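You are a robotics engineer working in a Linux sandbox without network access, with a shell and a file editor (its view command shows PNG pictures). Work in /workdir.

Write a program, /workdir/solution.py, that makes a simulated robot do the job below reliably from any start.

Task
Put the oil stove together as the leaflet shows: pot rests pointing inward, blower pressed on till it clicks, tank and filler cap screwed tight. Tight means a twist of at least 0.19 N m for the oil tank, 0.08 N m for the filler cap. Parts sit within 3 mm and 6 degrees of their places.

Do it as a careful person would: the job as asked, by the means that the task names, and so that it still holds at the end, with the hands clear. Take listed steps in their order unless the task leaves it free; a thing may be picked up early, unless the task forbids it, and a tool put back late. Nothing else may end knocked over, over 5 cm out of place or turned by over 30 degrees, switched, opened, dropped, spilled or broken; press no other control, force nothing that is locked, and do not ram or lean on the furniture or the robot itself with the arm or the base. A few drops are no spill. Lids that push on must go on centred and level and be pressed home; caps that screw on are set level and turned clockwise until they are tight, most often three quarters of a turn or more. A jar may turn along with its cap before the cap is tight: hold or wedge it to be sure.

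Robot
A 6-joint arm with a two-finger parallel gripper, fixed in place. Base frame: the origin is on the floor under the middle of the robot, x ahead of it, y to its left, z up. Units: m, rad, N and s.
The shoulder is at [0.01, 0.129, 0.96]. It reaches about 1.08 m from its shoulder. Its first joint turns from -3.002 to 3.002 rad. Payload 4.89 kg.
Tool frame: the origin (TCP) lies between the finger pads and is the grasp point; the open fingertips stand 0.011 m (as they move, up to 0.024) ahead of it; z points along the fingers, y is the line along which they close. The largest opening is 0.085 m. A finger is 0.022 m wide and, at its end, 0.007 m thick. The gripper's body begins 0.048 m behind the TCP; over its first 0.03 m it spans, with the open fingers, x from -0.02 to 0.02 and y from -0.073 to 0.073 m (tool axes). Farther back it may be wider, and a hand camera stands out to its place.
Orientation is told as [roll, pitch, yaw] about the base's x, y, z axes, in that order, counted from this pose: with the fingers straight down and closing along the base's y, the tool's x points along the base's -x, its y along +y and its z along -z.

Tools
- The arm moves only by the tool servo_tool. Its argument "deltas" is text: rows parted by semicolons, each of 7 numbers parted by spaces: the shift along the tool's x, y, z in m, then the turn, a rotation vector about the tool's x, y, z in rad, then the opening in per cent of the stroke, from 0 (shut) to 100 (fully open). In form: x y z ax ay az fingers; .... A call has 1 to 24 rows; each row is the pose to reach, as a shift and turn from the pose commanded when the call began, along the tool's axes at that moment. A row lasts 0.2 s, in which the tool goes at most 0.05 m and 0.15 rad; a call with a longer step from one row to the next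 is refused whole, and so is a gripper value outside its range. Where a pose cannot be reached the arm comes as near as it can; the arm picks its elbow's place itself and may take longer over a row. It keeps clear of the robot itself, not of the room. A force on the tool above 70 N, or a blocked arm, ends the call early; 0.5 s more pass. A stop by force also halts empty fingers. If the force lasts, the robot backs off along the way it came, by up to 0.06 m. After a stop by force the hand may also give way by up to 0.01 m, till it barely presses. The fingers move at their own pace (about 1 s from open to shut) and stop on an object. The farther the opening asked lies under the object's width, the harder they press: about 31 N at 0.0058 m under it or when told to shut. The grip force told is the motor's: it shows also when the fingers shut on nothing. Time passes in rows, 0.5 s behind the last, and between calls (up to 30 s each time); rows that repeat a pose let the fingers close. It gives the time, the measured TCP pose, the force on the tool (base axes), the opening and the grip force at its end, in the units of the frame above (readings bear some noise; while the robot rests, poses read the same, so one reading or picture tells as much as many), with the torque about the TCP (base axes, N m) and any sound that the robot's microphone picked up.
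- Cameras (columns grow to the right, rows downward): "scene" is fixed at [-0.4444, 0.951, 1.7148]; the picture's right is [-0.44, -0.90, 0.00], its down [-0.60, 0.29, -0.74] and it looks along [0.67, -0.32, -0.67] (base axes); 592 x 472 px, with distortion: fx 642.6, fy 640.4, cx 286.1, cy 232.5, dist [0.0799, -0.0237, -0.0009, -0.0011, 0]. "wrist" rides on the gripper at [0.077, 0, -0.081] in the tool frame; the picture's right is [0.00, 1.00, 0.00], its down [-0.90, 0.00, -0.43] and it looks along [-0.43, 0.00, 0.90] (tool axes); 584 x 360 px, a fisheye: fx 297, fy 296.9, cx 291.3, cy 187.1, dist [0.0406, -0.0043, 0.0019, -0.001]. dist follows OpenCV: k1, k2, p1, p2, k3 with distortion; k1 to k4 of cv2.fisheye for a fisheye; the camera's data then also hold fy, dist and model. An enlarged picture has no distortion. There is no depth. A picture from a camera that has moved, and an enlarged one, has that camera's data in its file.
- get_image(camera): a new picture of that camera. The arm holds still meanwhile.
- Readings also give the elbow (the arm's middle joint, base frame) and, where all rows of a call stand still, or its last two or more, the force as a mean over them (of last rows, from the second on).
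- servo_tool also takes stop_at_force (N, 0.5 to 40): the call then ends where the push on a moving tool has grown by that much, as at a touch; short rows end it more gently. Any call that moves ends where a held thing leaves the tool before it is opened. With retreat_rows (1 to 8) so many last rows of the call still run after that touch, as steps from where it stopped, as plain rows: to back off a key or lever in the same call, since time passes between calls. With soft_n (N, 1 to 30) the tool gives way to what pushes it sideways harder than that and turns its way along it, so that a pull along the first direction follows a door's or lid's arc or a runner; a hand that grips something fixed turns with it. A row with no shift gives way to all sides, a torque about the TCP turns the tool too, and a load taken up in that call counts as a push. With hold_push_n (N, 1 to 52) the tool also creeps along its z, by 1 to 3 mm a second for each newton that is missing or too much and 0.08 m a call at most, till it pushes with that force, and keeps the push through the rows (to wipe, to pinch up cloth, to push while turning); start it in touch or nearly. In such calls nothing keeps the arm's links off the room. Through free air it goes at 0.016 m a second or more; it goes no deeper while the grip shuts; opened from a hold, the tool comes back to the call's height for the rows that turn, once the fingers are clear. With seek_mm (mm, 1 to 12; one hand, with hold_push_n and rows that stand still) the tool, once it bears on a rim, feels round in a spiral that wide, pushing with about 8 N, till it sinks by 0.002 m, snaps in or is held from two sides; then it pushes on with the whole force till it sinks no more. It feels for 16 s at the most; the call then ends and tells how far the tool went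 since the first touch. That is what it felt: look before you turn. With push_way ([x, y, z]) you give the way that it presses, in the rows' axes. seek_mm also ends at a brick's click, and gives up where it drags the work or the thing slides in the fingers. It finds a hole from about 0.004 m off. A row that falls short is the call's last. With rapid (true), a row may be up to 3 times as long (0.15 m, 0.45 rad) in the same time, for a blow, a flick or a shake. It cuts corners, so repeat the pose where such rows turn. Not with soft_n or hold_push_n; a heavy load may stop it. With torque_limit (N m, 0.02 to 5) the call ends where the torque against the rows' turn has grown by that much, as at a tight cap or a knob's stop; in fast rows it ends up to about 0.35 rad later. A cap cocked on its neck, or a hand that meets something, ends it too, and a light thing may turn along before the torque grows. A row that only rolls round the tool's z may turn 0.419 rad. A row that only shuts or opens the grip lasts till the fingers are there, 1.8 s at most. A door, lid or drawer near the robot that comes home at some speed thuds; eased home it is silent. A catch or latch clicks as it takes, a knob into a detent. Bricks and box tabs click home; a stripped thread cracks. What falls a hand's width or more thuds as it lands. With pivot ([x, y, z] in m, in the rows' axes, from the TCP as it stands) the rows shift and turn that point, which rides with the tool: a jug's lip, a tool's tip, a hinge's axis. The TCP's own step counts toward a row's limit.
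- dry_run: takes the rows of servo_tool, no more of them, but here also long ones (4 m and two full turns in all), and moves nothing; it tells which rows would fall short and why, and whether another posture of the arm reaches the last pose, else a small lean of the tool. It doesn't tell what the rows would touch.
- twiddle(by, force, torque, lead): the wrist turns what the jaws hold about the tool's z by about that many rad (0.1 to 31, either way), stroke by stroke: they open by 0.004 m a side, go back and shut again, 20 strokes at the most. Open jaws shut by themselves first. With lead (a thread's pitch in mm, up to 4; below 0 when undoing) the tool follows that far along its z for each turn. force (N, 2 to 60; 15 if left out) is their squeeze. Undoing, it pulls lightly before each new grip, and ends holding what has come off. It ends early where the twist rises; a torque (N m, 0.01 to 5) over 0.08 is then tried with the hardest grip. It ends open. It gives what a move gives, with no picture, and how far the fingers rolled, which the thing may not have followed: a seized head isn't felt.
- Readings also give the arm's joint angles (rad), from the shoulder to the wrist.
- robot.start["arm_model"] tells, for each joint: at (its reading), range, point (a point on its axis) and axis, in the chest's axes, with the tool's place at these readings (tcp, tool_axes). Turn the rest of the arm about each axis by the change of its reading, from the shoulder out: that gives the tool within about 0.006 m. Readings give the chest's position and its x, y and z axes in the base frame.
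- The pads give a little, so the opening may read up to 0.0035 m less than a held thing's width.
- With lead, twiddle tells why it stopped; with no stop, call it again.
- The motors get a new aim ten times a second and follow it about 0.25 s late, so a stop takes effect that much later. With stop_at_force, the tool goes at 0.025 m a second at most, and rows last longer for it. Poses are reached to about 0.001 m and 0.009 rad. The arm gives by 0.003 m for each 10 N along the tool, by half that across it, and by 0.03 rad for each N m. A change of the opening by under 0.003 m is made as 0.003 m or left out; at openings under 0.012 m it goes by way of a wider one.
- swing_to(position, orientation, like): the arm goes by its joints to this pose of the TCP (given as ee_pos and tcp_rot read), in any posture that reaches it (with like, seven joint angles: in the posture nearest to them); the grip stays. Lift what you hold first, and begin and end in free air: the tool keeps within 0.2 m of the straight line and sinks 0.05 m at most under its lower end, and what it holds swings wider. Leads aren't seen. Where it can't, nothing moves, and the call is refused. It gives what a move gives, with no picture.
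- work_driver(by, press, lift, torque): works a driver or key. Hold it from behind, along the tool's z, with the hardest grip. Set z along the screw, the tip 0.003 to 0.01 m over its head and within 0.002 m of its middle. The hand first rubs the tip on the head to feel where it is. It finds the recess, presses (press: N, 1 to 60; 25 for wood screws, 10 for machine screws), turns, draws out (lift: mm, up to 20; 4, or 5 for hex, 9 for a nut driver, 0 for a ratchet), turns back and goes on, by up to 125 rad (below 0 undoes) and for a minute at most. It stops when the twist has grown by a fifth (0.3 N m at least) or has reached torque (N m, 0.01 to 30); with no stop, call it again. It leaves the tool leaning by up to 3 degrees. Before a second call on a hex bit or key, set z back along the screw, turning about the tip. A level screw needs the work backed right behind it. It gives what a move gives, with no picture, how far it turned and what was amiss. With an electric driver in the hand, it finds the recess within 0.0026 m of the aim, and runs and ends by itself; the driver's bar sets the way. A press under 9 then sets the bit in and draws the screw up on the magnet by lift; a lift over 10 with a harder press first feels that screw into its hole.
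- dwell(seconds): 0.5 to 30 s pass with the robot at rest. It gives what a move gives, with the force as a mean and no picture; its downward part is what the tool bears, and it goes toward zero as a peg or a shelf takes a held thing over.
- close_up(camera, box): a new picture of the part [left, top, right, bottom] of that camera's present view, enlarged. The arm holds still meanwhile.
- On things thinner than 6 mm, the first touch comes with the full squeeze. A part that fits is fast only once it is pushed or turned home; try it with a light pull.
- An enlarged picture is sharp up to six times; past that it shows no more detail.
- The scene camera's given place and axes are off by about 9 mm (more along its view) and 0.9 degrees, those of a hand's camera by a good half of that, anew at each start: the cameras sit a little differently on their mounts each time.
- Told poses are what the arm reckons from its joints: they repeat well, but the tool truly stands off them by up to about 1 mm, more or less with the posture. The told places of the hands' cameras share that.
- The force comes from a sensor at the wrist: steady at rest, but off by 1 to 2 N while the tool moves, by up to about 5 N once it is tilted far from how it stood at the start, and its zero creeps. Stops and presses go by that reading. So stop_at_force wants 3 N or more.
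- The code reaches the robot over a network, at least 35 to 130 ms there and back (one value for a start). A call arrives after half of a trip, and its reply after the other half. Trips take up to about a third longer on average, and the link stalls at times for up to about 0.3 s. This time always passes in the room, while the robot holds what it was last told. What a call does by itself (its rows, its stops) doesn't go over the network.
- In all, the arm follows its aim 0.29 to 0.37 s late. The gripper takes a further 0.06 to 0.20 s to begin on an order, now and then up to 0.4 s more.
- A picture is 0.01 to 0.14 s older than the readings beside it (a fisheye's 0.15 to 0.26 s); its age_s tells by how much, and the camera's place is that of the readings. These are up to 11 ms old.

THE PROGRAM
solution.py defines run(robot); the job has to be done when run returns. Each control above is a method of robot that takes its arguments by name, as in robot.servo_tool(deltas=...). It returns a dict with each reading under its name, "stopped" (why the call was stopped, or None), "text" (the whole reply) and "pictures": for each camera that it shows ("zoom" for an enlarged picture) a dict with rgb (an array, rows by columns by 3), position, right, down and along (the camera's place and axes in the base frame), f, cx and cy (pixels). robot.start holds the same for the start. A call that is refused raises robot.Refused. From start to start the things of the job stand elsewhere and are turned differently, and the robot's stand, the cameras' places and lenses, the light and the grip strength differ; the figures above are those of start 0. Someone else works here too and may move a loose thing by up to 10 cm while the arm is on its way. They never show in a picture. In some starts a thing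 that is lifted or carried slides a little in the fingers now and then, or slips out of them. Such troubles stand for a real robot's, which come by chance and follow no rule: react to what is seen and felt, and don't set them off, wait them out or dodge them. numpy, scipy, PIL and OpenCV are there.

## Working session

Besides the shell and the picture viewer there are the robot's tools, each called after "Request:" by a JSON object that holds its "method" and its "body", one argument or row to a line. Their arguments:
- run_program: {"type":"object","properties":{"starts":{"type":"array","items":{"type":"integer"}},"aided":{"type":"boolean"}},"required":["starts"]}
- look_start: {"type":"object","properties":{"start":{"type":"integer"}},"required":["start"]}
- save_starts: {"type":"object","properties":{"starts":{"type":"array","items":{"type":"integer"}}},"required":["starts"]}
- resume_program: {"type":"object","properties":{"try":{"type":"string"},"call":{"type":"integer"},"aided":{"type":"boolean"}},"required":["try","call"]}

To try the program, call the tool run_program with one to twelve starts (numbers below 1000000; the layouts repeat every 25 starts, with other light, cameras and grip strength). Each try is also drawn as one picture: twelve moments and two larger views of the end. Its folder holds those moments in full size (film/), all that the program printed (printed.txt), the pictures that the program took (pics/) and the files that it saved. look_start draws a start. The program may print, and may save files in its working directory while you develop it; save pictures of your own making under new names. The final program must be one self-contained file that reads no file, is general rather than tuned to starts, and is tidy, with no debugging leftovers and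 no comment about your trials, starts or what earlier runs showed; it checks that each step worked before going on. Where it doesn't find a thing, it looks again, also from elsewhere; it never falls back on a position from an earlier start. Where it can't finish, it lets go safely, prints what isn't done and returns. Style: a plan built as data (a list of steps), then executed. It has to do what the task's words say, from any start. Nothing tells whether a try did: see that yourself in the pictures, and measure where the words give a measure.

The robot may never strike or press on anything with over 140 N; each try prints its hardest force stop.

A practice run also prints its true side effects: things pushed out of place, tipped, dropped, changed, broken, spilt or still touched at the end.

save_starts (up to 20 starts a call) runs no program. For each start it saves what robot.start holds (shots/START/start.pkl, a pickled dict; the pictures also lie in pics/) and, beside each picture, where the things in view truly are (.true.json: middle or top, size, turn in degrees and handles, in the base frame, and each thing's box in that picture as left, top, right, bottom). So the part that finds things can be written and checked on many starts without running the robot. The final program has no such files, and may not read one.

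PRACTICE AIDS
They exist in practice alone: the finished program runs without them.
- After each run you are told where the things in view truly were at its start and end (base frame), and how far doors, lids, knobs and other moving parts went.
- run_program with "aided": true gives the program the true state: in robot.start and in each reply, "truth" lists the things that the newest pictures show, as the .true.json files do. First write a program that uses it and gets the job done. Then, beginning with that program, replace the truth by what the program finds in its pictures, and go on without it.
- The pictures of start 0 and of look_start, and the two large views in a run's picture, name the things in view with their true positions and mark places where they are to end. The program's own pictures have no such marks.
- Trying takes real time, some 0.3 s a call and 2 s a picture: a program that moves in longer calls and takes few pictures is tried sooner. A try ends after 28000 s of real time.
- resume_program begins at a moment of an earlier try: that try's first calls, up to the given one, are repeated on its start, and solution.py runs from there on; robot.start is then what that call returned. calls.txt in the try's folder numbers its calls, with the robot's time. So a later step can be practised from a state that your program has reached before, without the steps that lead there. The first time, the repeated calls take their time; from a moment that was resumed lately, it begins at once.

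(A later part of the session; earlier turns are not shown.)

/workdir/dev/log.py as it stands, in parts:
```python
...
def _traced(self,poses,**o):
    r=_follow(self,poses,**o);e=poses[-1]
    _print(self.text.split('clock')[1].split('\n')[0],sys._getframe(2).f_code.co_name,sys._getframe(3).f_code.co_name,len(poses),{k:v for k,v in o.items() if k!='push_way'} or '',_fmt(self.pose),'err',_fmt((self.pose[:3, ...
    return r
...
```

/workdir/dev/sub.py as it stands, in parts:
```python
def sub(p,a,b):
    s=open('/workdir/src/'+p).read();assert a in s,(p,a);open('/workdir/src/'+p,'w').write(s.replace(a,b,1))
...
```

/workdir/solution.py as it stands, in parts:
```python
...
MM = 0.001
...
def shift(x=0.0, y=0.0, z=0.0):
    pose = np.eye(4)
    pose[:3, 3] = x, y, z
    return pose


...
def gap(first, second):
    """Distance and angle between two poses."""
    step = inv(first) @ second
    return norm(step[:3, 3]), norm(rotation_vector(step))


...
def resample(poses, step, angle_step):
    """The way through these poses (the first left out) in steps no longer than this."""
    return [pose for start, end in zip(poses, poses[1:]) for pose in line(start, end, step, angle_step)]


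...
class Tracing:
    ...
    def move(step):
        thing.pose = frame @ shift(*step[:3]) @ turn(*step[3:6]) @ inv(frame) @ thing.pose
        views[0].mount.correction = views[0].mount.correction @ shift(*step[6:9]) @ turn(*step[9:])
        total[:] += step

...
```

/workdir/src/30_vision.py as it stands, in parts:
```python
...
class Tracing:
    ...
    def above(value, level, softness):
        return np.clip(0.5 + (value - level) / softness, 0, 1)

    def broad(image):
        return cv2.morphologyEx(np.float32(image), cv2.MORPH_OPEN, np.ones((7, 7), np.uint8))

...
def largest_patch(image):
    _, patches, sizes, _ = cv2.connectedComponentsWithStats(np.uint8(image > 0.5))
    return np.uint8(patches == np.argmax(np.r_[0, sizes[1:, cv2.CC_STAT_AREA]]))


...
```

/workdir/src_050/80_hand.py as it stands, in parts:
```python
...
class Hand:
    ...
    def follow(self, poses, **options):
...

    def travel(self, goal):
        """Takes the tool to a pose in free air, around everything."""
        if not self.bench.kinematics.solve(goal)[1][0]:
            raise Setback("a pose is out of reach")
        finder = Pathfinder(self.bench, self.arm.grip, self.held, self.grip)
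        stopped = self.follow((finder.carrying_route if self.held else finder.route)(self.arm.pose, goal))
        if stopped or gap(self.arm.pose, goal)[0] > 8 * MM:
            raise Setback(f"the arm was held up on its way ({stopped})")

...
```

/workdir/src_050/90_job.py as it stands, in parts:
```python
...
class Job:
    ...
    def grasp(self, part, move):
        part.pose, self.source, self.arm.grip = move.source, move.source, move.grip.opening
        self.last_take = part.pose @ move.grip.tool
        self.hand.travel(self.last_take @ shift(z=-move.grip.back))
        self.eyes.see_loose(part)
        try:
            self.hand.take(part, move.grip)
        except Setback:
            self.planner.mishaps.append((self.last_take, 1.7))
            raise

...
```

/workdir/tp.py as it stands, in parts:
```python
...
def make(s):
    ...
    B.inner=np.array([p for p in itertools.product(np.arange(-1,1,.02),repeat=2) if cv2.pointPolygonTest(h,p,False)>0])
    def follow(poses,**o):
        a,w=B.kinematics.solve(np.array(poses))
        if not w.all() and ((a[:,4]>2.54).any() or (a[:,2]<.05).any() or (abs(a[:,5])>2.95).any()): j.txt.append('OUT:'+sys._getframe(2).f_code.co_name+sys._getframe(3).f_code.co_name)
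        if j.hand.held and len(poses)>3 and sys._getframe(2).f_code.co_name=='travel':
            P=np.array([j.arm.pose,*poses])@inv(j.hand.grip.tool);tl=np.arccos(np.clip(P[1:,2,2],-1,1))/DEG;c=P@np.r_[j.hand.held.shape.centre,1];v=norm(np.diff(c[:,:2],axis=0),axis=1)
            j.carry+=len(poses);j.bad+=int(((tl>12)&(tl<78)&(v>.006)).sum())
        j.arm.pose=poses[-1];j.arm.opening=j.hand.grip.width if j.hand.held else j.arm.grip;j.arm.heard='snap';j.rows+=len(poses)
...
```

```bash
cd /workdir && cat > /tmp/p14.py <<'E'
from sub import *
sub('80_hand.py','''    def travel(self, goal):
        """Takes the tool to a pose in free air, around everything."""
''','''    def travel(self, goal, wary_within=0.0):
        """Takes the tool to a pose in free air, around everything; so near to it, it slows and stops at a touch."""
''')
sub('80_hand.py','''        stopped = self.follow((finder.carrying_route if self.held else finder.route)(self.arm.pose, goal))
''','''        way = (finder.carrying_route if self.held else finder.route)(self.arm.pose, goal)
        brisk = list(itertools.takewhile(lambda pose: gap(pose, goal)[0] >= wary_within, way))
        stopped = (self.follow(brisk)
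                   or self.follow(resample([self.arm.pose, *way[len(brisk):]], 5 * MM, 0.1), stop_at_force=12))
''')
sub('90_job.py','''        self.hand.travel(self.last_take @ shift(z=-move.grip.back))
''','''        self.hand.travel(self.last_take @ shift(z=-move.grip.back), wary_within=0.1)
''')
E
PYTHONPATH=dev:$PYTHONPATH python /tmp/p14.py
sed -i 's/^    def follow(poses,\*\*o):$/    def follow(poses,**o):\n        if not len(poses): return None/' tp.py
sed -i 's/^    r=_follow(self,poses,\*\*o);e=poses\[-1\]$/    if not len(poses): return None\n    r=_follow(self,poses,**o);e=poses[-1]/' dev/log.py
python tp.py 3 18 | cut -c1-220; python dev/final.py; sed -n '/^def paint_maps/,/def inner_places/p' solution.py
```

```text
3 True ri0>0| he0>0| sl0>0| po10>10| po0>0| po0>0| po0>0| bl50>40| T0 ta60>30(270)| T0 ca0>0(300)| 1657 389 0 24s
18 True ri0>0| he0>0| sl0>0| po0>0| po0>0| po0>0| po0>0| bl33>60| T0 ta61>30(135)| T0 ca20>20(105)| 1561 431 0 26s
check 521     """Redness, blueness and brightness of each pixel, on a log scale."""
never used {'__init__', 'run'}
undefined set()
2051 lines
def paint_maps(view, hue):
    """For each paint, how much each pixel looks like it; colours count relative to the bench's."""
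    red, blue, bright = np.moveaxis(tints(view) - np.float32([*hue, 0]), 2, 0)
    alike = (abs(red) < 0.03) & (abs(blue) < 0.035) & (bright > 4.3)
    bright = bright - (np.median(bright[alike]) if alike.mean() > 0.03 else 5.2)

    def above(value, level, softness):
        return np.clip(0.5 + (value - level) / softness, 0, 1)

    def broad(image):
        return cv2.morphologyEx(np.float32(image), cv2.MORPH_OPEN, np.ones((7, 7), np.uint8))

    tinted = above(red, -0.027, 0.025) * above(-red, -0.11, 0.05) * above(-abs(blue + 0.015), -0.055, 0.02)
    bench = tinted * above(bright, -0.5, 0.25)
    glare = above(cv2.blur(np.float32(view.rgb), (3, 3)), np.array([243, 243, 195]), 8).min(axis=2)
    bench, bench_or_glare = broad(bench), broad(np.maximum(bench, glare))
    neutral = above(-red, -0.06, 0.05) * above(red, -0.2, 0.1) * above(-abs(blue - 0.07), -0.2, 0.1) * (1 - bench)
    paper = neutral * above(bright, -0.2, 0.3)
    return {"bench": bench, "bench or glare": bench_or_glare, "grey": neutral - 0.6 * paper, "paper": paper,
            "red": above(red, 0.38, 0.1) * above(blue, -0.25, 0.1),
            "blue": above(blue, 0.33, 0.1), "brass": above(-blue, 0.3, 0.2) * above(-red, -0.4, 0.1),
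            "wood": above(-abs(red - 0.2), -0.12, 0.05) * above(-abs(blue), -0.2, 0.1)}


def largest_patch(image):
    _, patches, sizes, _ = cv2.connectedComponentsWithStats(np.uint8(image > 0.5))
    return np.uint8(patches == np.argmax(np.r_[0, sizes[1:, cv2.CC_STAT_AREA]]))


class Carving:
    """The room just over the bench as cells, carved away wherever a view sees bench behind them."""

    CELL, LAYER, LAYERS, BORDER = 4 * MM, 8 * MM, 14, 60 * MM

    def __init__(self, views, hue, bench_z):
        stations = np.array([view.tool[:2, 3] for view in views])
        self.low, self.bench_z = stations.min(axis=0) - 0.4, bench_z
        size = tuple(np.ceil((np.ptp(stations, axis=0) + 0.8) / self.CELL).astype(int))
        cells = (self.LAYERS, size[1], size[0])
        sums, barest = {}, {name: np.zeros(cells, np.float32) for name in ("bench", "bench or glare")}
        for view in views:
            clear = view.clear()
            maps = {name: np.float32(value * clear) for name, value in {"seen": 1, **paint_maps(view, hue)}.items()}
            lens = np.array([[view.focal, 0, view.middle[0]], [0, view.focal, view.middle[1]], [0, 0, 1]])
            for layer in range(self.LAYERS):
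                plane = inv(view.pose) @ shift(*self.low, bench_z + (layer + 0.5) * self.LAYER)
                plane = plane[:3, [0, 1, 3]] * [self.CELL, self.CELL, 1]
                ahead = np.add.outer(plane[2, 1] * np.arange(size[1]), plane[2, 0] * np.arange(size[0])) > -plane[2, 2]
                for name, image in maps.items():
                    spread = ahead * cv2.warpPerspective(image, lens @ plane, size,
                                                         flags=cv2.INTER_LINEAR | cv2.WARP_INVERSE_MAP)
                    if name not in sums:
                        sums[name] = np.zeros(cells, np.float32)
                    sums[name][layer] += spread
                    if name in barest:
                        barest[name][layer] = np.maximum(barest[name][layer], spread)
        seen = np.maximum(sums.pop("seen"), 1.5)
        self.top = largest_patch(barest["bench"][0])
        cv2.fillConvexPoly(self.top, cv2.convexHull(cv2.findNonZero(self.top)), 1)
        disc, solid = cv2.getStructuringElement(cv2.MORPH_ELLIPSE, (25, 25)), {}
        for name, bare in barest.items():
            region = self.top | cv2.morphologyEx(largest_patch(bare[0]), cv2.MORPH_CLOSE, disc)
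            solid[name] = region * (1 - 0.4 * bare - 0.6 * np.minimum(2 * sums.pop(name) / seen, bare))
        # Glare may be overexposed bench, or else paper, but it is none of the other paints.
        self.filled = {name: solid["bench" if name == "paper" else "bench or glare"] * np.sqrt(sums.pop(name) / seen)
                       for name in list(sums)}

    def inner_places(self):
```

```bash
cd /workdir && cat > /tmp/p15.py <<'E'
from sub import *
sub('30_vision.py','''    bench = tinted * above(bright, -0.5, 0.25)
    glare = above(cv2.blur(np.float32(view.rgb), (3, 3)), np.array([243, 243, 195]), 8).min(axis=2)
    bench, bench_or_glare = broad(bench), broad(np.maximum(bench, glare))
''','''    tinted *= above(bright, -0.5, 0.25)
    glare = above(cv2.blur(np.float32(view.rgb), (3, 3)), np.array([243, 243, 195]), 8).min(axis=2)
    bench, bench_or_glare = broad(tinted), broad(np.maximum(tinted, glare))
''')
sub('30_vision.py','''def largest_patch(image):
''','''def largest_patch(image):
    """The mask of the largest connected bright area."""
''')
sub('80_hand.py','''"""Takes the tool to a pose in free air, around everything; so near to it, it slows and stops at a touch."""''','''"""Takes the tool to a pose in free air, around everything; the wary last stretch ends at any touch."""''')
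E
PYTHONPATH=dev:$PYTHONPATH python /tmp/p15.py && python dev/ranks.py src 1 168 && python dev/final.py && rm -rf src_054 && cp -r src src_054 && cp solution.py final_054.py
```

```text
168 1.0 ba0/70 sl0/41 ta0/77 bl0/76 he0/81 po2/58 po3/54 po1/58 po0/60 ri0/64 ca0/88
check 521     """Redness, blueness and brightness of each pixel, on a log scale."""
never used {'run', '__init__'}
undefined set()
2052 lines
```

Request:
{"method": "run_program", "body": {
  "starts": [153,168,155,156,157,158]
}}

```text
start 153: the program ran to its end; ended at 1166 s after 655 calls; force stops 0; side effects: none; picture: runs/054_start153/film.png
truly, at the start (base frame, m): stove base middle [0.599, 0.469, 0.791], turned -44.0 degrees; air riser middle [0.398, 0.591, 0.775], turned 0.0 degrees; brass burner head middle [0.324, 0.717, 0.753], turned 23.0 degrees; flame sleeve middle [0.42, 0.855, 0.794], turned 147.0 degrees; pot rest middle [0.738, 0.256, 0.795], turned 133.0 degrees; pot rest middle [0.852, 0.134, 0.795], turned 158.0 degrees; pot rest middle [0.637, 0.206, 0.795], turned -52.0 degrees; pot rest middle [0.956, 0.276, 0.795], turned -138.0 degrees; battery blower middle [0.332, 0.499, 0.767], turned 124.0 degrees; oil tank middle [0.225, 0.677, 0.768], turned -141.0 degrees; filler cap middle [0.864, 0.4, 0.747], turned -146.0 degrees
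truly, at the end (base frame, m): stove base middle [0.599, 0.469, 0.791], turned -45.0 degrees; air riser middle [0.599, 0.469, 0.807], turned -16.0 degrees; brass burner head middle [0.599, 0.468, 0.842], turned -1.0 degrees; flame sleeve middle [0.598, 0.47, 0.826], turned 90.0 degrees; pot rest middle [0.555, 0.513, 0.852], turned 136.0 degrees; pot rest middle [0.643, 0.513, 0.852], turned 46.0 degrees; pot rest middle [0.643, 0.425, 0.852], turned -45.0 degrees; pot rest middle [0.555, 0.425, 0.852], turned -135.0 degrees; battery blower middle [0.481, 0.585, 0.813], turned -149.0 degrees; oil tank middle [0.716, 0.353, 0.882], turned -13.0 degrees; filler cap middle [0.716, 0.353, 0.926], turned 178.0 degrees
flame sleeve into the bowl: the sleeve is not as it was
The stove is put together.

start 168: the program ran to its end; ended at 909 s after 441 calls; force stops 0; side effects: none; picture: runs/054_start168/film.png
truly, at the start (base frame, m): stove base middle [0.657, 0.487, 0.791], turned 46.0 degrees; air riser middle [0.347, 0.862, 0.775], turned 77.0 degrees; brass burner head middle [0.377, 0.65, 0.753], turned 128.0 degrees; flame sleeve middle [0.563, 0.752, 0.794], turned -10.0 degrees; pot rest middle [0.783, 0.391, 0.795], turned -147.0 degrees; pot rest middle [0.673, 0.239, 0.795], turned 90.0 degrees; pot rest middle [0.904, 0.209, 0.795], turned -128.0 degrees; pot rest middle [0.808, 0.239, 0.795], turned -110.0 degrees; battery blower middle [0.237, 0.794, 0.767], turned 33.0 degrees; oil tank middle [0.408, 0.534, 0.768], turned -67.0 degrees; filler cap middle [0.708, 0.303, 0.747], turned 131.0 degrees
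truly, at the end (base frame, m): stove base middle [0.657, 0.487, 0.791], turned 46.0 degrees; air riser middle [0.658, 0.488, 0.807], turned 40.0 degrees; brass burner head middle [0.658, 0.487, 0.842], turned 105.0 degrees; flame sleeve middle [0.658, 0.487, 0.826], turned -41.0 degrees; pot rest middle [0.613, 0.531, 0.852], turned 136.0 degrees; pot rest middle [0.702, 0.445, 0.852], turned -44.0 degrees; pot rest middle [0.614, 0.443, 0.852], turned -134.0 degrees; pot rest middle [0.701, 0.532, 0.852], turned 46.0 degrees; battery blower middle [0.543, 0.369, 0.813], turned -164.0 degrees; oil tank middle [0.772, 0.606, 0.882], turned -88.0 degrees; filler cap middle [0.772, 0.606, 0.926], turned 33.0 degrees
The stove is put together.

start 155: the program ran to its end; ended at 828 s after 394 calls; force stops 0; side effects: none; picture: runs/054_start155/film.png
truly, at the start (base frame, m): stove base middle [0.615, -0.1, 0.791], turned -90.0 degrees; air riser middle [0.646, 0.15, 0.775], turned -110.0 degrees; brass burner head middle [0.854, 0.292, 0.753], turned -76.0 degrees; flame sleeve middle [0.834, 0.097, 0.794], turned 23.0 degrees; pot rest middle [0.841, -0.38, 0.795], turned 143.0 degrees; pot rest middle [0.529, -0.38, 0.795], turned 146.0 degrees; pot rest middle [0.787, -0.184, 0.795], turned 1.0 degrees; pot rest middle [0.801, -0.576, 0.795], turned -55.0 degrees; battery blower middle [0.799, -0.06, 0.767], turned -17.0 degrees; oil tank middle [0.628, 0.271, 0.768], turned -109.0 degrees; filler cap middle [0.68, -0.362, 0.747], turned -10.0 degrees; pot rest block middle [0.697, -0.46, 0.758], turned 0.0 degrees
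truly, at the end (base frame, m): stove base middle [0.615, -0.1, 0.791], turned -90.0 degrees; air riser middle [0.614, -0.1, 0.807], turned -146.0 degrees; brass burner head middle [0.614, -0.1, 0.842], turned -122.0 degrees; flame sleeve middle [0.615, -0.1, 0.826], turned 4.0 degrees; pot rest middle [0.552, -0.101, 0.852], turned 180.0 degrees; pot rest middle [0.615, -0.038, 0.852], turned 90.0 degrees; pot rest middle [0.615, -0.162, 0.852], turned -89.0 degrees; pot rest middle [0.677, -0.1, 0.852], turned 0.0 degrees; battery blower middle [0.614, 0.065, 0.813], turned 151.0 degrees; oil tank middle [0.616, -0.265, 0.882], turned -87.0 degrees; filler cap middle [0.616, -0.265, 0.926], turned -56.0 degrees
The stove is put together.

start 156: the program ran to its end; ended at 874 s after 400 calls; force stops 0; side effects: none; picture: runs/054_start156/film.png
truly, at the start (base frame, m): stove base middle [0.557, 0.491, 0.791], turned -47.0 degrees; air riser middle [0.507, 0.3, 0.775], turned 130.0 degrees; brass burner head middle [0.337, 0.899, 0.753], turned -123.0 degrees; flame sleeve middle [0.424, 0.801, 0.794], turned 3.0 degrees; pot rest middle [0.67, 0.144, 0.795], turned 16.0 degrees; pot rest middle [0.796, 0.367, 0.795], turned 103.0 degrees; pot rest middle [0.664, 0.628, 0.795], turned -49.0 degrees; pot rest middle [0.924, 0.218, 0.795], turned 7.0 degrees; battery blower middle [0.559, 0.746, 0.767], turned -72.0 degrees; oil tank middle [0.245, 0.671, 0.768], turned 121.0 degrees; filler cap middle [0.333, 0.484, 0.747], turned -152.0 degrees
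truly, at the end (base frame, m): stove base middle [0.556, 0.491, 0.791], turned -47.0 degrees; air riser middle [0.557, 0.491, 0.807], turned 138.0 degrees; brass burner head middle [0.557, 0.491, 0.842], turned -154.0 degrees; flame sleeve middle [0.557, 0.491, 0.826], turned -20.0 degrees; pot rest middle [0.514, 0.537, 0.852], turned 133.0 degrees; pot rest middle [0.599, 0.446, 0.852], turned -47.0 degrees; pot rest middle [0.511, 0.449, 0.852], turned -137.0 degrees; pot rest middle [0.601, 0.534, 0.852], turned 43.0 degrees; battery blower middle [0.444, 0.612, 0.813], turned -137.0 degrees; oil tank middle [0.669, 0.371, 0.882], turned -2.0 degrees; filler cap middle [0.669, 0.371, 0.926], turned 163.0 degrees
The stove is put together.

start 157: the program ran to its end; ended at 934 s after 421 calls; force stops 0; side effects: none; picture: runs/054_start157/film.png
truly, at the start (base frame, m): stove base middle [0.391, -0.681, 0.791], turned 179.0 degrees; air riser middle [0.832, -0.496, 0.775], turned 126.0 degrees; brass burner head middle [0.74, -0.493, 0.753], turned -178.0 degrees; flame sleeve middle [0.671, -0.731, 0.794], turned -13.0 degrees; pot rest middle [0.121, -0.821, 0.795], turned 145.0 degrees; pot rest middle [0.213, -0.845, 0.795], turned 148.0 degrees; pot rest middle [0.02, -0.818, 0.795], turned -20.0 degrees; pot rest middle [0.057, -0.508, 0.795], turned 3.0 degrees; battery blower middle [0.473, -0.49, 0.767], turned -121.0 degrees; oil tank middle [0.71, -0.622, 0.768], turned 10.0 degrees; filler cap middle [0.201, -0.489, 0.747], turned -82.0 degrees
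truly, at the end (base frame, m): stove base middle [0.391, -0.681, 0.791], turned 179.0 degrees; air riser middle [0.392, -0.681, 0.807], turned 82.0 degrees; brass burner head middle [0.392, -0.681, 0.842], turned 153.0 degrees; flame sleeve middle [0.391, -0.68, 0.826], turned -40.0 degrees; pot rest middle [0.39, -0.742, 0.852], turned -92.0 degrees; pot rest middle [0.393, -0.619, 0.852], turned 89.0 degrees; pot rest middle [0.454, -0.682, 0.852], turned -2.0 degrees; pot rest middle [0.329, -0.679, 0.852], turned 178.0 degrees; battery blower middle [0.556, -0.685, 0.813], turned 104.0 degrees; oil tank middle [0.227, -0.676, 0.882], turned -71.0 degrees; filler cap middle [0.227, -0.676, 0.926], turned -104.0 degrees
The stove is put together.

start 158: the program ran to its end; ended at 926 s after 443 calls; force stops 0; side effects: none; picture: runs/054_start158/film.png
truly, at the start (base frame, m): stove base middle [0.542, 0.604, 0.791], turned -122.0 degrees; air riser middle [0.17, 0.876, 0.775], turned -62.0 degrees; brass burner head middle [0.238, 0.657, 0.753], turned 123.0 degrees; flame sleeve middle [0.435, 0.818, 0.794], turned -57.0 degrees; pot rest middle [0.655, 0.251, 0.795], turned 14.0 degrees; pot rest middle [0.739, 0.46, 0.795], turned -138.0 degrees; pot rest middle [0.618, 0.374, 0.795], turned -53.0 degrees; pot rest middle [0.866, 0.231, 0.795], turned 11.0 degrees; battery blower middle [0.284, 0.75, 0.767], turned -20.0 degrees; oil tank middle [0.358, 0.958, 0.768], turned -167.0 degrees; filler cap middle [0.853, 0.504, 0.747], turned 61.0 degrees
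truly, at the end (base frame, m): stove base middle [0.542, 0.604, 0.791], turned -122.0 degrees; air riser middle [0.542, 0.604, 0.807], turned -93.0 degrees; brass burner head middle [0.541, 0.604, 0.842], turned 107.0 degrees; flame sleeve middle [0.541, 0.604, 0.826], turned -83.0 degrees; pot rest middle [0.489, 0.637, 0.852], turned 148.0 degrees; pot rest middle [0.509, 0.551, 0.852], turned -121.0 degrees; pot rest middle [0.595, 0.572, 0.852], turned -32.0 degrees; pot rest middle [0.574, 0.657, 0.852], turned 58.0 degrees; battery blower middle [0.628, 0.744, 0.813], turned -147.0 degrees; oil tank middle [0.455, 0.463, 0.882], turned 31.0 degrees; filler cap middle [0.455, 0.463, 0.926], turned 45.0 degrees
The stove is put together.
```

Request:
{"method": "run_program", "body": {
  "starts": [159,162,163,164,165,166,167,169]
}}

```text
start 159: the program ran to its end; ended at 866 s after 423 calls; force stops 0; side effects: none; picture: runs/055_start159/film.png
truly, at the start (base frame, m): stove base middle [0.595, 0.397, 0.791], turned -45.0 degrees; air riser middle [0.396, 0.61, 0.775], turned -5.0 degrees; brass burner head middle [0.503, 0.252, 0.753], turned 67.0 degrees; flame sleeve middle [0.498, 0.674, 0.794], turned -50.0 degrees; pot rest middle [0.77, -0.014, 0.795], turned 114.0 degrees; pot rest middle [0.895, 0.109, 0.795], turned 126.0 degrees; pot rest middle [0.603, 0.154, 0.795], turned -25.0 degrees; pot rest middle [0.775, 0.455, 0.795], turned -174.0 degrees; battery blower middle [0.338, 0.695, 0.767], turned 137.0 degrees; oil tank middle [0.171, 0.654, 0.768], turned -67.0 degrees; filler cap middle [0.735, 0.207, 0.747], turned 84.0 degrees; pot rest block middle [0.818, 0.168, 0.758], turned 45.0 degrees
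truly, at the end (base frame, m): stove base middle [0.595, 0.397, 0.791], turned -45.0 degrees; air riser middle [0.595, 0.397, 0.807], turned -29.0 degrees; brass burner head middle [0.595, 0.398, 0.842], turned 78.0 degrees; flame sleeve middle [0.595, 0.397, 0.826], turned -69.0 degrees; pot rest middle [0.639, 0.441, 0.852], turned 45.0 degrees; pot rest middle [0.552, 0.353, 0.852], turned -135.0 degrees; pot rest middle [0.639, 0.353, 0.852], turned -45.0 degrees; pot rest middle [0.551, 0.441, 0.852], turned 135.0 degrees; battery blower middle [0.479, 0.514, 0.813], turned -150.0 degrees; oil tank middle [0.712, 0.28, 0.882], turned -14.0 degrees; filler cap middle [0.712, 0.28, 0.926], turned 69.0 degrees
The stove is put together.

start 162: the program ran to its end; ended at 1302 s after 620 calls; force stops 0; side effects: none; picture: runs/055_start162/film.png
truly, at the start (base frame, m): stove base middle [0.72, -0.327, 0.791], turned -133.0 degrees; air riser middle [0.826, -0.032, 0.775], turned 147.0 degrees; brass burner head middle [0.674, -0.132, 0.753], turned 174.0 degrees; flame sleeve middle [0.904, -0.11, 0.794], turned -56.0 degrees; pot rest middle [0.52, -0.754, 0.795], turned 100.0 degrees; pot rest middle [0.34, -0.572, 0.795], turned 0.0 degrees; pot rest middle [0.363, -0.396, 0.795], turned -177.0 degrees; pot rest middle [0.587, -0.566, 0.795], turned 140.0 degrees; battery blower middle [0.869, 0.085, 0.767], turned -34.0 degrees; oil tank middle [1.104, -0.247, 0.768], turned 26.0 degrees; filler cap middle [0.489, -0.306, 0.747], turned -132.0 degrees; pot rest block middle [0.45, -0.535, 0.758], turned -45.0 degrees
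truly, at the end (base frame, m): stove base middle [0.719, -0.326, 0.791], turned -133.0 degrees; air riser middle [0.72, -0.326, 0.807], turned 119.0 degrees; brass burner head middle [0.72, -0.326, 0.842], turned 160.0 degrees; flame sleeve middle [0.719, -0.326, 0.826], turned -73.0 degrees; pot rest middle [0.761, -0.281, 0.852], turned 47.0 degrees; pot rest middle [0.765, -0.369, 0.852], turned -43.0 degrees; pot rest middle [0.677, -0.372, 0.852], turned -133.0 degrees; pot rest middle [0.674, -0.284, 0.852], turned 137.0 degrees; battery blower middle [0.831, -0.205, 0.813], turned 22.0 degrees; oil tank middle [0.607, -0.447, 0.882], turned -38.0 degrees; filler cap middle [0.607, -0.447, 0.926], turned -152.0 degrees
pot rest 1 into a socket, fin inward: the pot rest slipped out of the fingers
pot rest 3 into a socket, fin inward: the base is not where it was
pot rest 3 into a socket, fin inward: the pot rest is not as it was
pot rest 3 into a socket, fin inward: the pot rest is not as it was
blower pressed onto the spigot: the blower slipped out of the fingers
The stove is put together.

start 163: the program ran to its end; ended at 1008 s after 471 calls; force stops 0; side effects: none; picture: runs/055_start163/film.png
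truly, at the start (base frame, m): stove base middle [0.56, 0.574, 0.791], turned -45.0 degrees; air riser middle [0.295, 0.864, 0.775], turned 139.0 degrees; brass burner head middle [0.287, 0.643, 0.753], turned 100.0 degrees; flame sleeve middle [0.482, 0.927, 0.794], turned -25.0 degrees; pot rest middle [0.814, 0.5, 0.795], turned -152.0 degrees; pot rest middle [0.519, 0.379, 0.795], turned 177.0 degrees; pot rest middle [0.887, 0.3, 0.795], turned 44.0 degrees; pot rest middle [0.701, 0.382, 0.795], turned 18.0 degrees; battery blower middle [0.638, 0.754, 0.767], turned 167.0 degrees; oil tank middle [0.362, 0.746, 0.768], turned -122.0 degrees; filler cap middle [0.431, 0.451, 0.747], turned -44.0 degrees
truly, at the end (base frame, m): stove base middle [0.56, 0.574, 0.791], turned -45.0 degrees; air riser middle [0.56, 0.574, 0.807], turned 45.0 degrees; brass burner head middle [0.56, 0.574, 0.842], turned 91.0 degrees; flame sleeve middle [0.56, 0.574, 0.826], turned -49.0 degrees; pot rest middle [0.516, 0.531, 0.852], turned -135.0 degrees; pot rest middle [0.516, 0.618, 0.852], turned 135.0 degrees; pot rest middle [0.604, 0.618, 0.852], turned 44.0 degrees; pot rest middle [0.604, 0.531, 0.852], turned -45.0 degrees; battery blower middle [0.443, 0.691, 0.813], turned -177.0 degrees; oil tank middle [0.677, 0.458, 0.882], turned -101.0 degrees; filler cap middle [0.677, 0.458, 0.926], turned -81.0 degrees
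air riser onto the peg: the riser slipped out of the fingers
The stove is put together.

start 164: the program ran to its end; ended at 954 s after 426 calls; force stops 0; side effects: none; picture: runs/055_start164/film.png
truly, at the start (base frame, m): stove base middle [0.424, 0.581, 0.791], turned 44.0 degrees; air riser middle [0.409, 0.859, 0.775], turned -3.0 degrees; brass burner head middle [0.181, 0.643, 0.753], turned -53.0 degrees; flame sleeve middle [0.184, 0.846, 0.794], turned -126.0 degrees; pot rest middle [0.585, 0.369, 0.795], turned 156.0 degrees; pot rest middle [0.565, 0.269, 0.795], turned 109.0 degrees; pot rest middle [0.544, 0.464, 0.795], turned 77.0 degrees; pot rest middle [0.691, 0.141, 0.795], turned -140.0 degrees; battery blower middle [0.155, 0.568, 0.767], turned -50.0 degrees; oil tank middle [0.3, 0.723, 0.768], turned 147.0 degrees; filler cap middle [0.64, 0.399, 0.747], turned 43.0 degrees
truly, at the end (base frame, m): stove base middle [0.424, 0.581, 0.791], turned 43.0 degrees; air riser middle [0.424, 0.582, 0.807], turned -10.0 degrees; brass burner head middle [0.424, 0.582, 0.842], turned -68.0 degrees; flame sleeve middle [0.425, 0.581, 0.826], turned -154.0 degrees; pot rest middle [0.467, 0.536, 0.852], turned -47.0 degrees; pot rest middle [0.381, 0.626, 0.852], turned 133.0 degrees; pot rest middle [0.47, 0.624, 0.852], turned 44.0 degrees; pot rest middle [0.379, 0.539, 0.852], turned -136.0 degrees; battery blower middle [0.304, 0.468, 0.813], turned -136.0 degrees; oil tank middle [0.544, 0.695, 0.882], turned -7.0 degrees; filler cap middle [0.544, 0.695, 0.926], turned 33.0 degrees
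The stove is put together.

start 165: the program ran to its end; ended at 954 s after 441 calls; force stops 0; side effects: none; picture: runs/055_start165/film.png
truly, at the start (base frame, m): stove base middle [0.626, 0.55, 0.791], turned -40.0 degrees; air riser middle [0.552, 0.862, 0.775], turned 55.0 degrees; brass burner head middle [0.241, 0.774, 0.753], turned 14.0 degrees; flame sleeve middle [0.416, 0.891, 0.794], turned -56.0 degrees; pot rest middle [0.726, 0.282, 0.795], turned 76.0 degrees; pot rest middle [0.987, 0.252, 0.795], turned 98.0 degrees; pot rest middle [0.579, 0.321, 0.795], turned 12.0 degrees; pot rest middle [0.847, 0.396, 0.795], turned 157.0 degrees; battery blower middle [0.474, 0.44, 0.767], turned 145.0 degrees; oil tank middle [0.434, 0.742, 0.768], turned -132.0 degrees; filler cap middle [0.781, 0.102, 0.747], turned 115.0 degrees; pot rest block middle [0.853, 0.274, 0.758], turned 45.0 degrees
truly, at the end (base frame, m): stove base middle [0.626, 0.55, 0.791], turned -40.0 degrees; air riser middle [0.626, 0.55, 0.807], turned 35.0 degrees; brass burner head middle [0.626, 0.55, 0.842], turned -16.0 degrees; flame sleeve middle [0.626, 0.551, 0.826], turned -109.0 degrees; pot rest middle [0.667, 0.598, 0.852], turned 50.0 degrees; pot rest middle [0.579, 0.59, 0.852], turned 139.0 degrees; pot rest middle [0.674, 0.51, 0.852], turned -40.0 degrees; pot rest middle [0.586, 0.503, 0.852], turned -130.0 degrees; battery blower middle [0.501, 0.657, 0.813], turned -145.0 degrees; oil tank middle [0.752, 0.443, 0.882], turned -102.0 degrees; filler cap middle [0.752, 0.443, 0.926], turned 117.0 degrees
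The stove is put together.

start 166: the program ran to its end; ended at 966 s after 471 calls; force stops 0; side effects: none; picture: runs/055_start166/film.png
truly, at the start (base frame, m): stove base middle [0.533, 0.471, 0.791], turned -45.0 degrees; air riser middle [0.139, 0.602, 0.775], turned 103.0 degrees; brass burner head middle [0.37, 0.398, 0.753], turned -69.0 degrees; flame sleeve middle [0.275, 0.784, 0.794], turned 152.0 degrees; pot rest middle [0.849, 0.174, 0.795], turned 168.0 degrees; pot rest middle [0.624, 0.115, 0.795], turned 7.0 degrees; pot rest middle [0.903, 0.404, 0.795], turned 104.0 degrees; pot rest middle [0.767, 0.467, 0.795], turned 168.0 degrees; battery blower middle [0.141, 0.737, 0.767], turned -1.0 degrees; oil tank middle [0.239, 0.565, 0.768], turned 25.0 degrees; filler cap middle [0.422, 0.338, 0.747], turned -159.0 degrees
truly, at the end (base frame, m): stove base middle [0.533, 0.471, 0.791], turned -45.0 degrees; air riser middle [0.533, 0.472, 0.807], turned 57.0 degrees; brass burner head middle [0.533, 0.472, 0.842], turned -70.0 degrees; flame sleeve middle [0.533, 0.471, 0.826], turned 125.0 degrees; pot rest middle [0.489, 0.515, 0.852], turned 135.0 degrees; pot rest middle [0.577, 0.515, 0.852], turned 44.0 degrees; pot rest middle [0.577, 0.427, 0.852], turned -45.0 degrees; pot rest middle [0.489, 0.428, 0.852], turned -136.0 degrees; battery blower middle [0.417, 0.588, 0.813], turned -166.0 degrees; oil tank middle [0.649, 0.353, 0.882], turned -1.0 degrees; filler cap middle [0.649, 0.353, 0.926], turned 171.0 degrees
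The stove is put together.

start 167: the program ran to its end; ended at 941 s after 451 calls; force stops 0; side effects: none; picture: runs/055_start167/film.png
truly, at the start (base frame, m): stove base middle [0.548, -0.341, 0.791], turned -170.0 degrees; air riser middle [0.972, -0.167, 0.775], turned 171.0 degrees; brass burner head middle [0.876, -0.043, 0.753], turned -43.0 degrees; flame sleeve middle [0.863, -0.219, 0.794], turned 75.0 degrees; pot rest middle [0.402, -0.441, 0.774], turned 84.0 degrees; pot rest middle [0.271, -0.653, 0.795], turned 96.0 degrees; pot rest middle [0.452, -0.793, 0.795], turned 125.0 degrees; pot rest middle [0.685, -0.578, 0.795], turned -23.0 degrees; battery blower middle [0.81, 0.049, 0.767], turned -165.0 degrees; oil tank middle [0.733, -0.066, 0.768], turned -71.0 degrees; filler cap middle [0.245, -0.484, 0.747], turned -63.0 degrees; pot rest block middle [0.38, -0.606, 0.758], turned -45.0 degrees
truly, at the end (base frame, m): stove base middle [0.547, -0.341, 0.791], turned -170.0 degrees; air riser middle [0.548, -0.341, 0.807], turned 139.0 degrees; brass burner head middle [0.548, -0.341, 0.842], turned -76.0 degrees; flame sleeve middle [0.547, -0.34, 0.826], turned 40.0 degrees; pot rest middle [0.608, -0.33, 0.852], turned 10.0 degrees; pot rest middle [0.486, -0.352, 0.852], turned -170.0 degrees; pot rest middle [0.537, -0.28, 0.852], turned 100.0 degrees; pot rest middle [0.559, -0.402, 0.852], turned -80.0 degrees; battery blower middle [0.71, -0.312, 0.813], turned 86.0 degrees; oil tank middle [0.385, -0.37, 0.882], turned 117.0 degrees; filler cap middle [0.385, -0.37, 0.926], turned -82.0 degrees
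The stove is put together.

start 169: the program ran to its end; ended at 929 s after 451 calls; force stops 0; side effects: none; picture: runs/055_start169/film.png
truly, at the start (base frame, m): stove base middle [0.627, 0.452, 0.791], turned 45.0 degrees; air riser middle [0.351, 0.602, 0.775], turned 41.0 degrees; brass burner head middle [0.41, 0.477, 0.753], turned 107.0 degrees; flame sleeve middle [0.397, 0.726, 0.794], turned -19.0 degrees; pot rest middle [0.845, 0.376, 0.795], turned -88.0 degrees; pot rest middle [0.839, 0.071, 0.795], turned 160.0 degrees; pot rest middle [0.632, 0.215, 0.795], turned 176.0 degrees; pot rest middle [1.008, 0.299, 0.795], turned -12.0 degrees; battery blower middle [0.182, 0.609, 0.767], turned -21.0 degrees; oil tank middle [0.466, 0.557, 0.768], turned -40.0 degrees; filler cap middle [0.733, 0.287, 0.747], turned -92.0 degrees
truly, at the end (base frame, m): stove base middle [0.627, 0.452, 0.791], turned 45.0 degrees; air riser middle [0.628, 0.452, 0.807], turned 29.0 degrees; brass burner head middle [0.628, 0.452, 0.842], turned 93.0 degrees; flame sleeve middle [0.628, 0.452, 0.826], turned -51.0 degrees; pot rest middle [0.584, 0.408, 0.852], turned -135.0 degrees; pot rest middle [0.583, 0.496, 0.852], turned 135.0 degrees; pot rest middle [0.671, 0.408, 0.852], turned -45.0 degrees; pot rest middle [0.671, 0.496, 0.852], turned 45.0 degrees; battery blower middle [0.511, 0.335, 0.813], turned -165.0 degrees; oil tank middle [0.744, 0.569, 0.882], turned -66.0 degrees; filler cap middle [0.744, 0.569, 0.926], turned 177.0 degrees
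The stove is put together.
```

View /workdir/runs/055_start162/film.png

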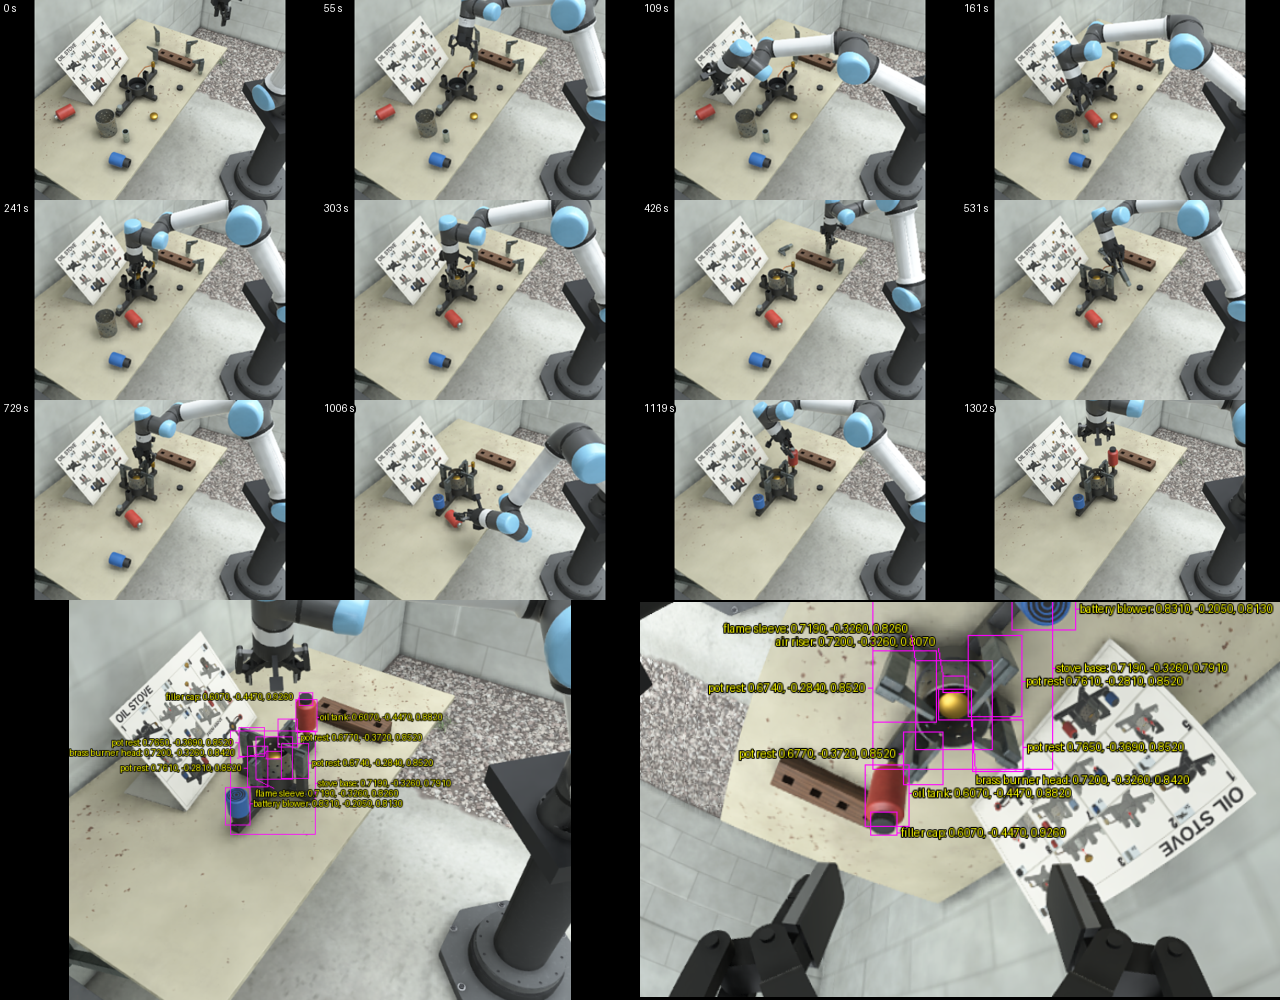

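```bash
cd /workdir && cmp solution.py final_054.py && cmp solution.py runs/055_start162/solution.py && echo "same as tried" && grep -n "open(\|pickle\|truth\|log(\|start [0-9]\|TODO\|imwrite\|sleep" solution.py; grep -n "print(" solution.py; grep -n "#" solution.py | grep -v "# ---" | cut -c1-150; awk 'length>120' solution.py | wc -l
```

```text
same as tried
522:    logs = np.log(cv2.GaussianBlur(view.rgb.astype(np.float32), (0, 0), 1) + 8)
2002:                print(f"{title}: {trouble}")
2027:                    print(f"last look: the {part.name} does not sit right")
2051:    print("Not done: " + "; ".join(left) if left else "The stove is put together.")
98:# Shapes are drawn in mm, as stacks of rings.  A part's frame is at its foot with z up, as it
99:# sits on the finished stove.  The base's x points to the valve, a pot rest's x along its fin.
259:REVERSIBLE = ("riser", "sleeve")  # both of their ends are alike
263:# The ways in which a thing can rest on the bench, as turns from upright.
303:    step: object = None      # the step that has put it on the stove
304:    seat: np.ndarray = None  # its place there, in the frame of the thing that carries it
335:SURE = 0.55  # the share of a thing's contour that has to be seen before it is believed
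597:        # Glare may be overexposed bench, or else paper, but it is none of the other paints.
646:            if name == "leaflet":  # it is set up to face the robot
757:ARM_GIVE = 0.3 * MM  # for each newton
774:        self.range[4:] = (0.4, 2.48), (-2.85, 2.85)  # bent farther, the open fingers would meet the wrist
806:        # Turned far to a side, the upper arm would meet the robot's body; the sooner, the more it leans back.
909:WELL_INSIDE = 0.13  # so far from the bench's edges, a part that fell would stay on it
922:        self.inner = np.zeros((0, 2))  # places on the bench, from Carving.BORDER inward
1114:        # How far the fingers draw back to be clear of the part.
1116:        # Whether the camera looks along the part, and sees neither its lean nor what is under it.
1165:    final: bool          # the goal is its seat
1166:    stroke: float = 0.0  # how far the grip can turn it there
1174:        self.mishaps = []  # poses of the tool in which taking a part came to nothing, each with the cost of a repeat
1305:    onto: str           # the thing that carries the part
1306:    seats: list         # the poses in which the part may end, in that thing's frame
1307:    entry: float        # how far above its seat the part first meets it
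1308:    press: float = 0.0  # the push that clicks it home
1309:    twist: float = 0.0  # the twist that counts as tight
1312:THREAD = 4.5 * MM  # how far above its seat a threaded part bears before it is turned
1344:        self.held = None  # the part in the fingers
1345:        self.grip = None  # the way in which it lies there
1509:WIDE, NEAR = [110, 0, 474, 250], [146, 90, 438, 270]  # the parts of the camera's view that are enlarged
1511:# Ways of looking at a point, as (spin, outward lean, sideways lean) of the tool in degrees.
1754:        self.troubles = (Setback, robot.Refused, ValueError, IndexError, cv2.error)  # bad pictures raise the last three
1756:        # One step for each kind of part that is yet to be checked for staying within reach.
1758:        self.source = None          # where the newest part was taken from
1759:        self.last_take = np.eye(4)  # the tool's pose there
1760:        self.hanging = 0.0          # the upward force on the tool while that part hangs free over its seat
1779:    # Single actions
1914:    # Steps
0
```

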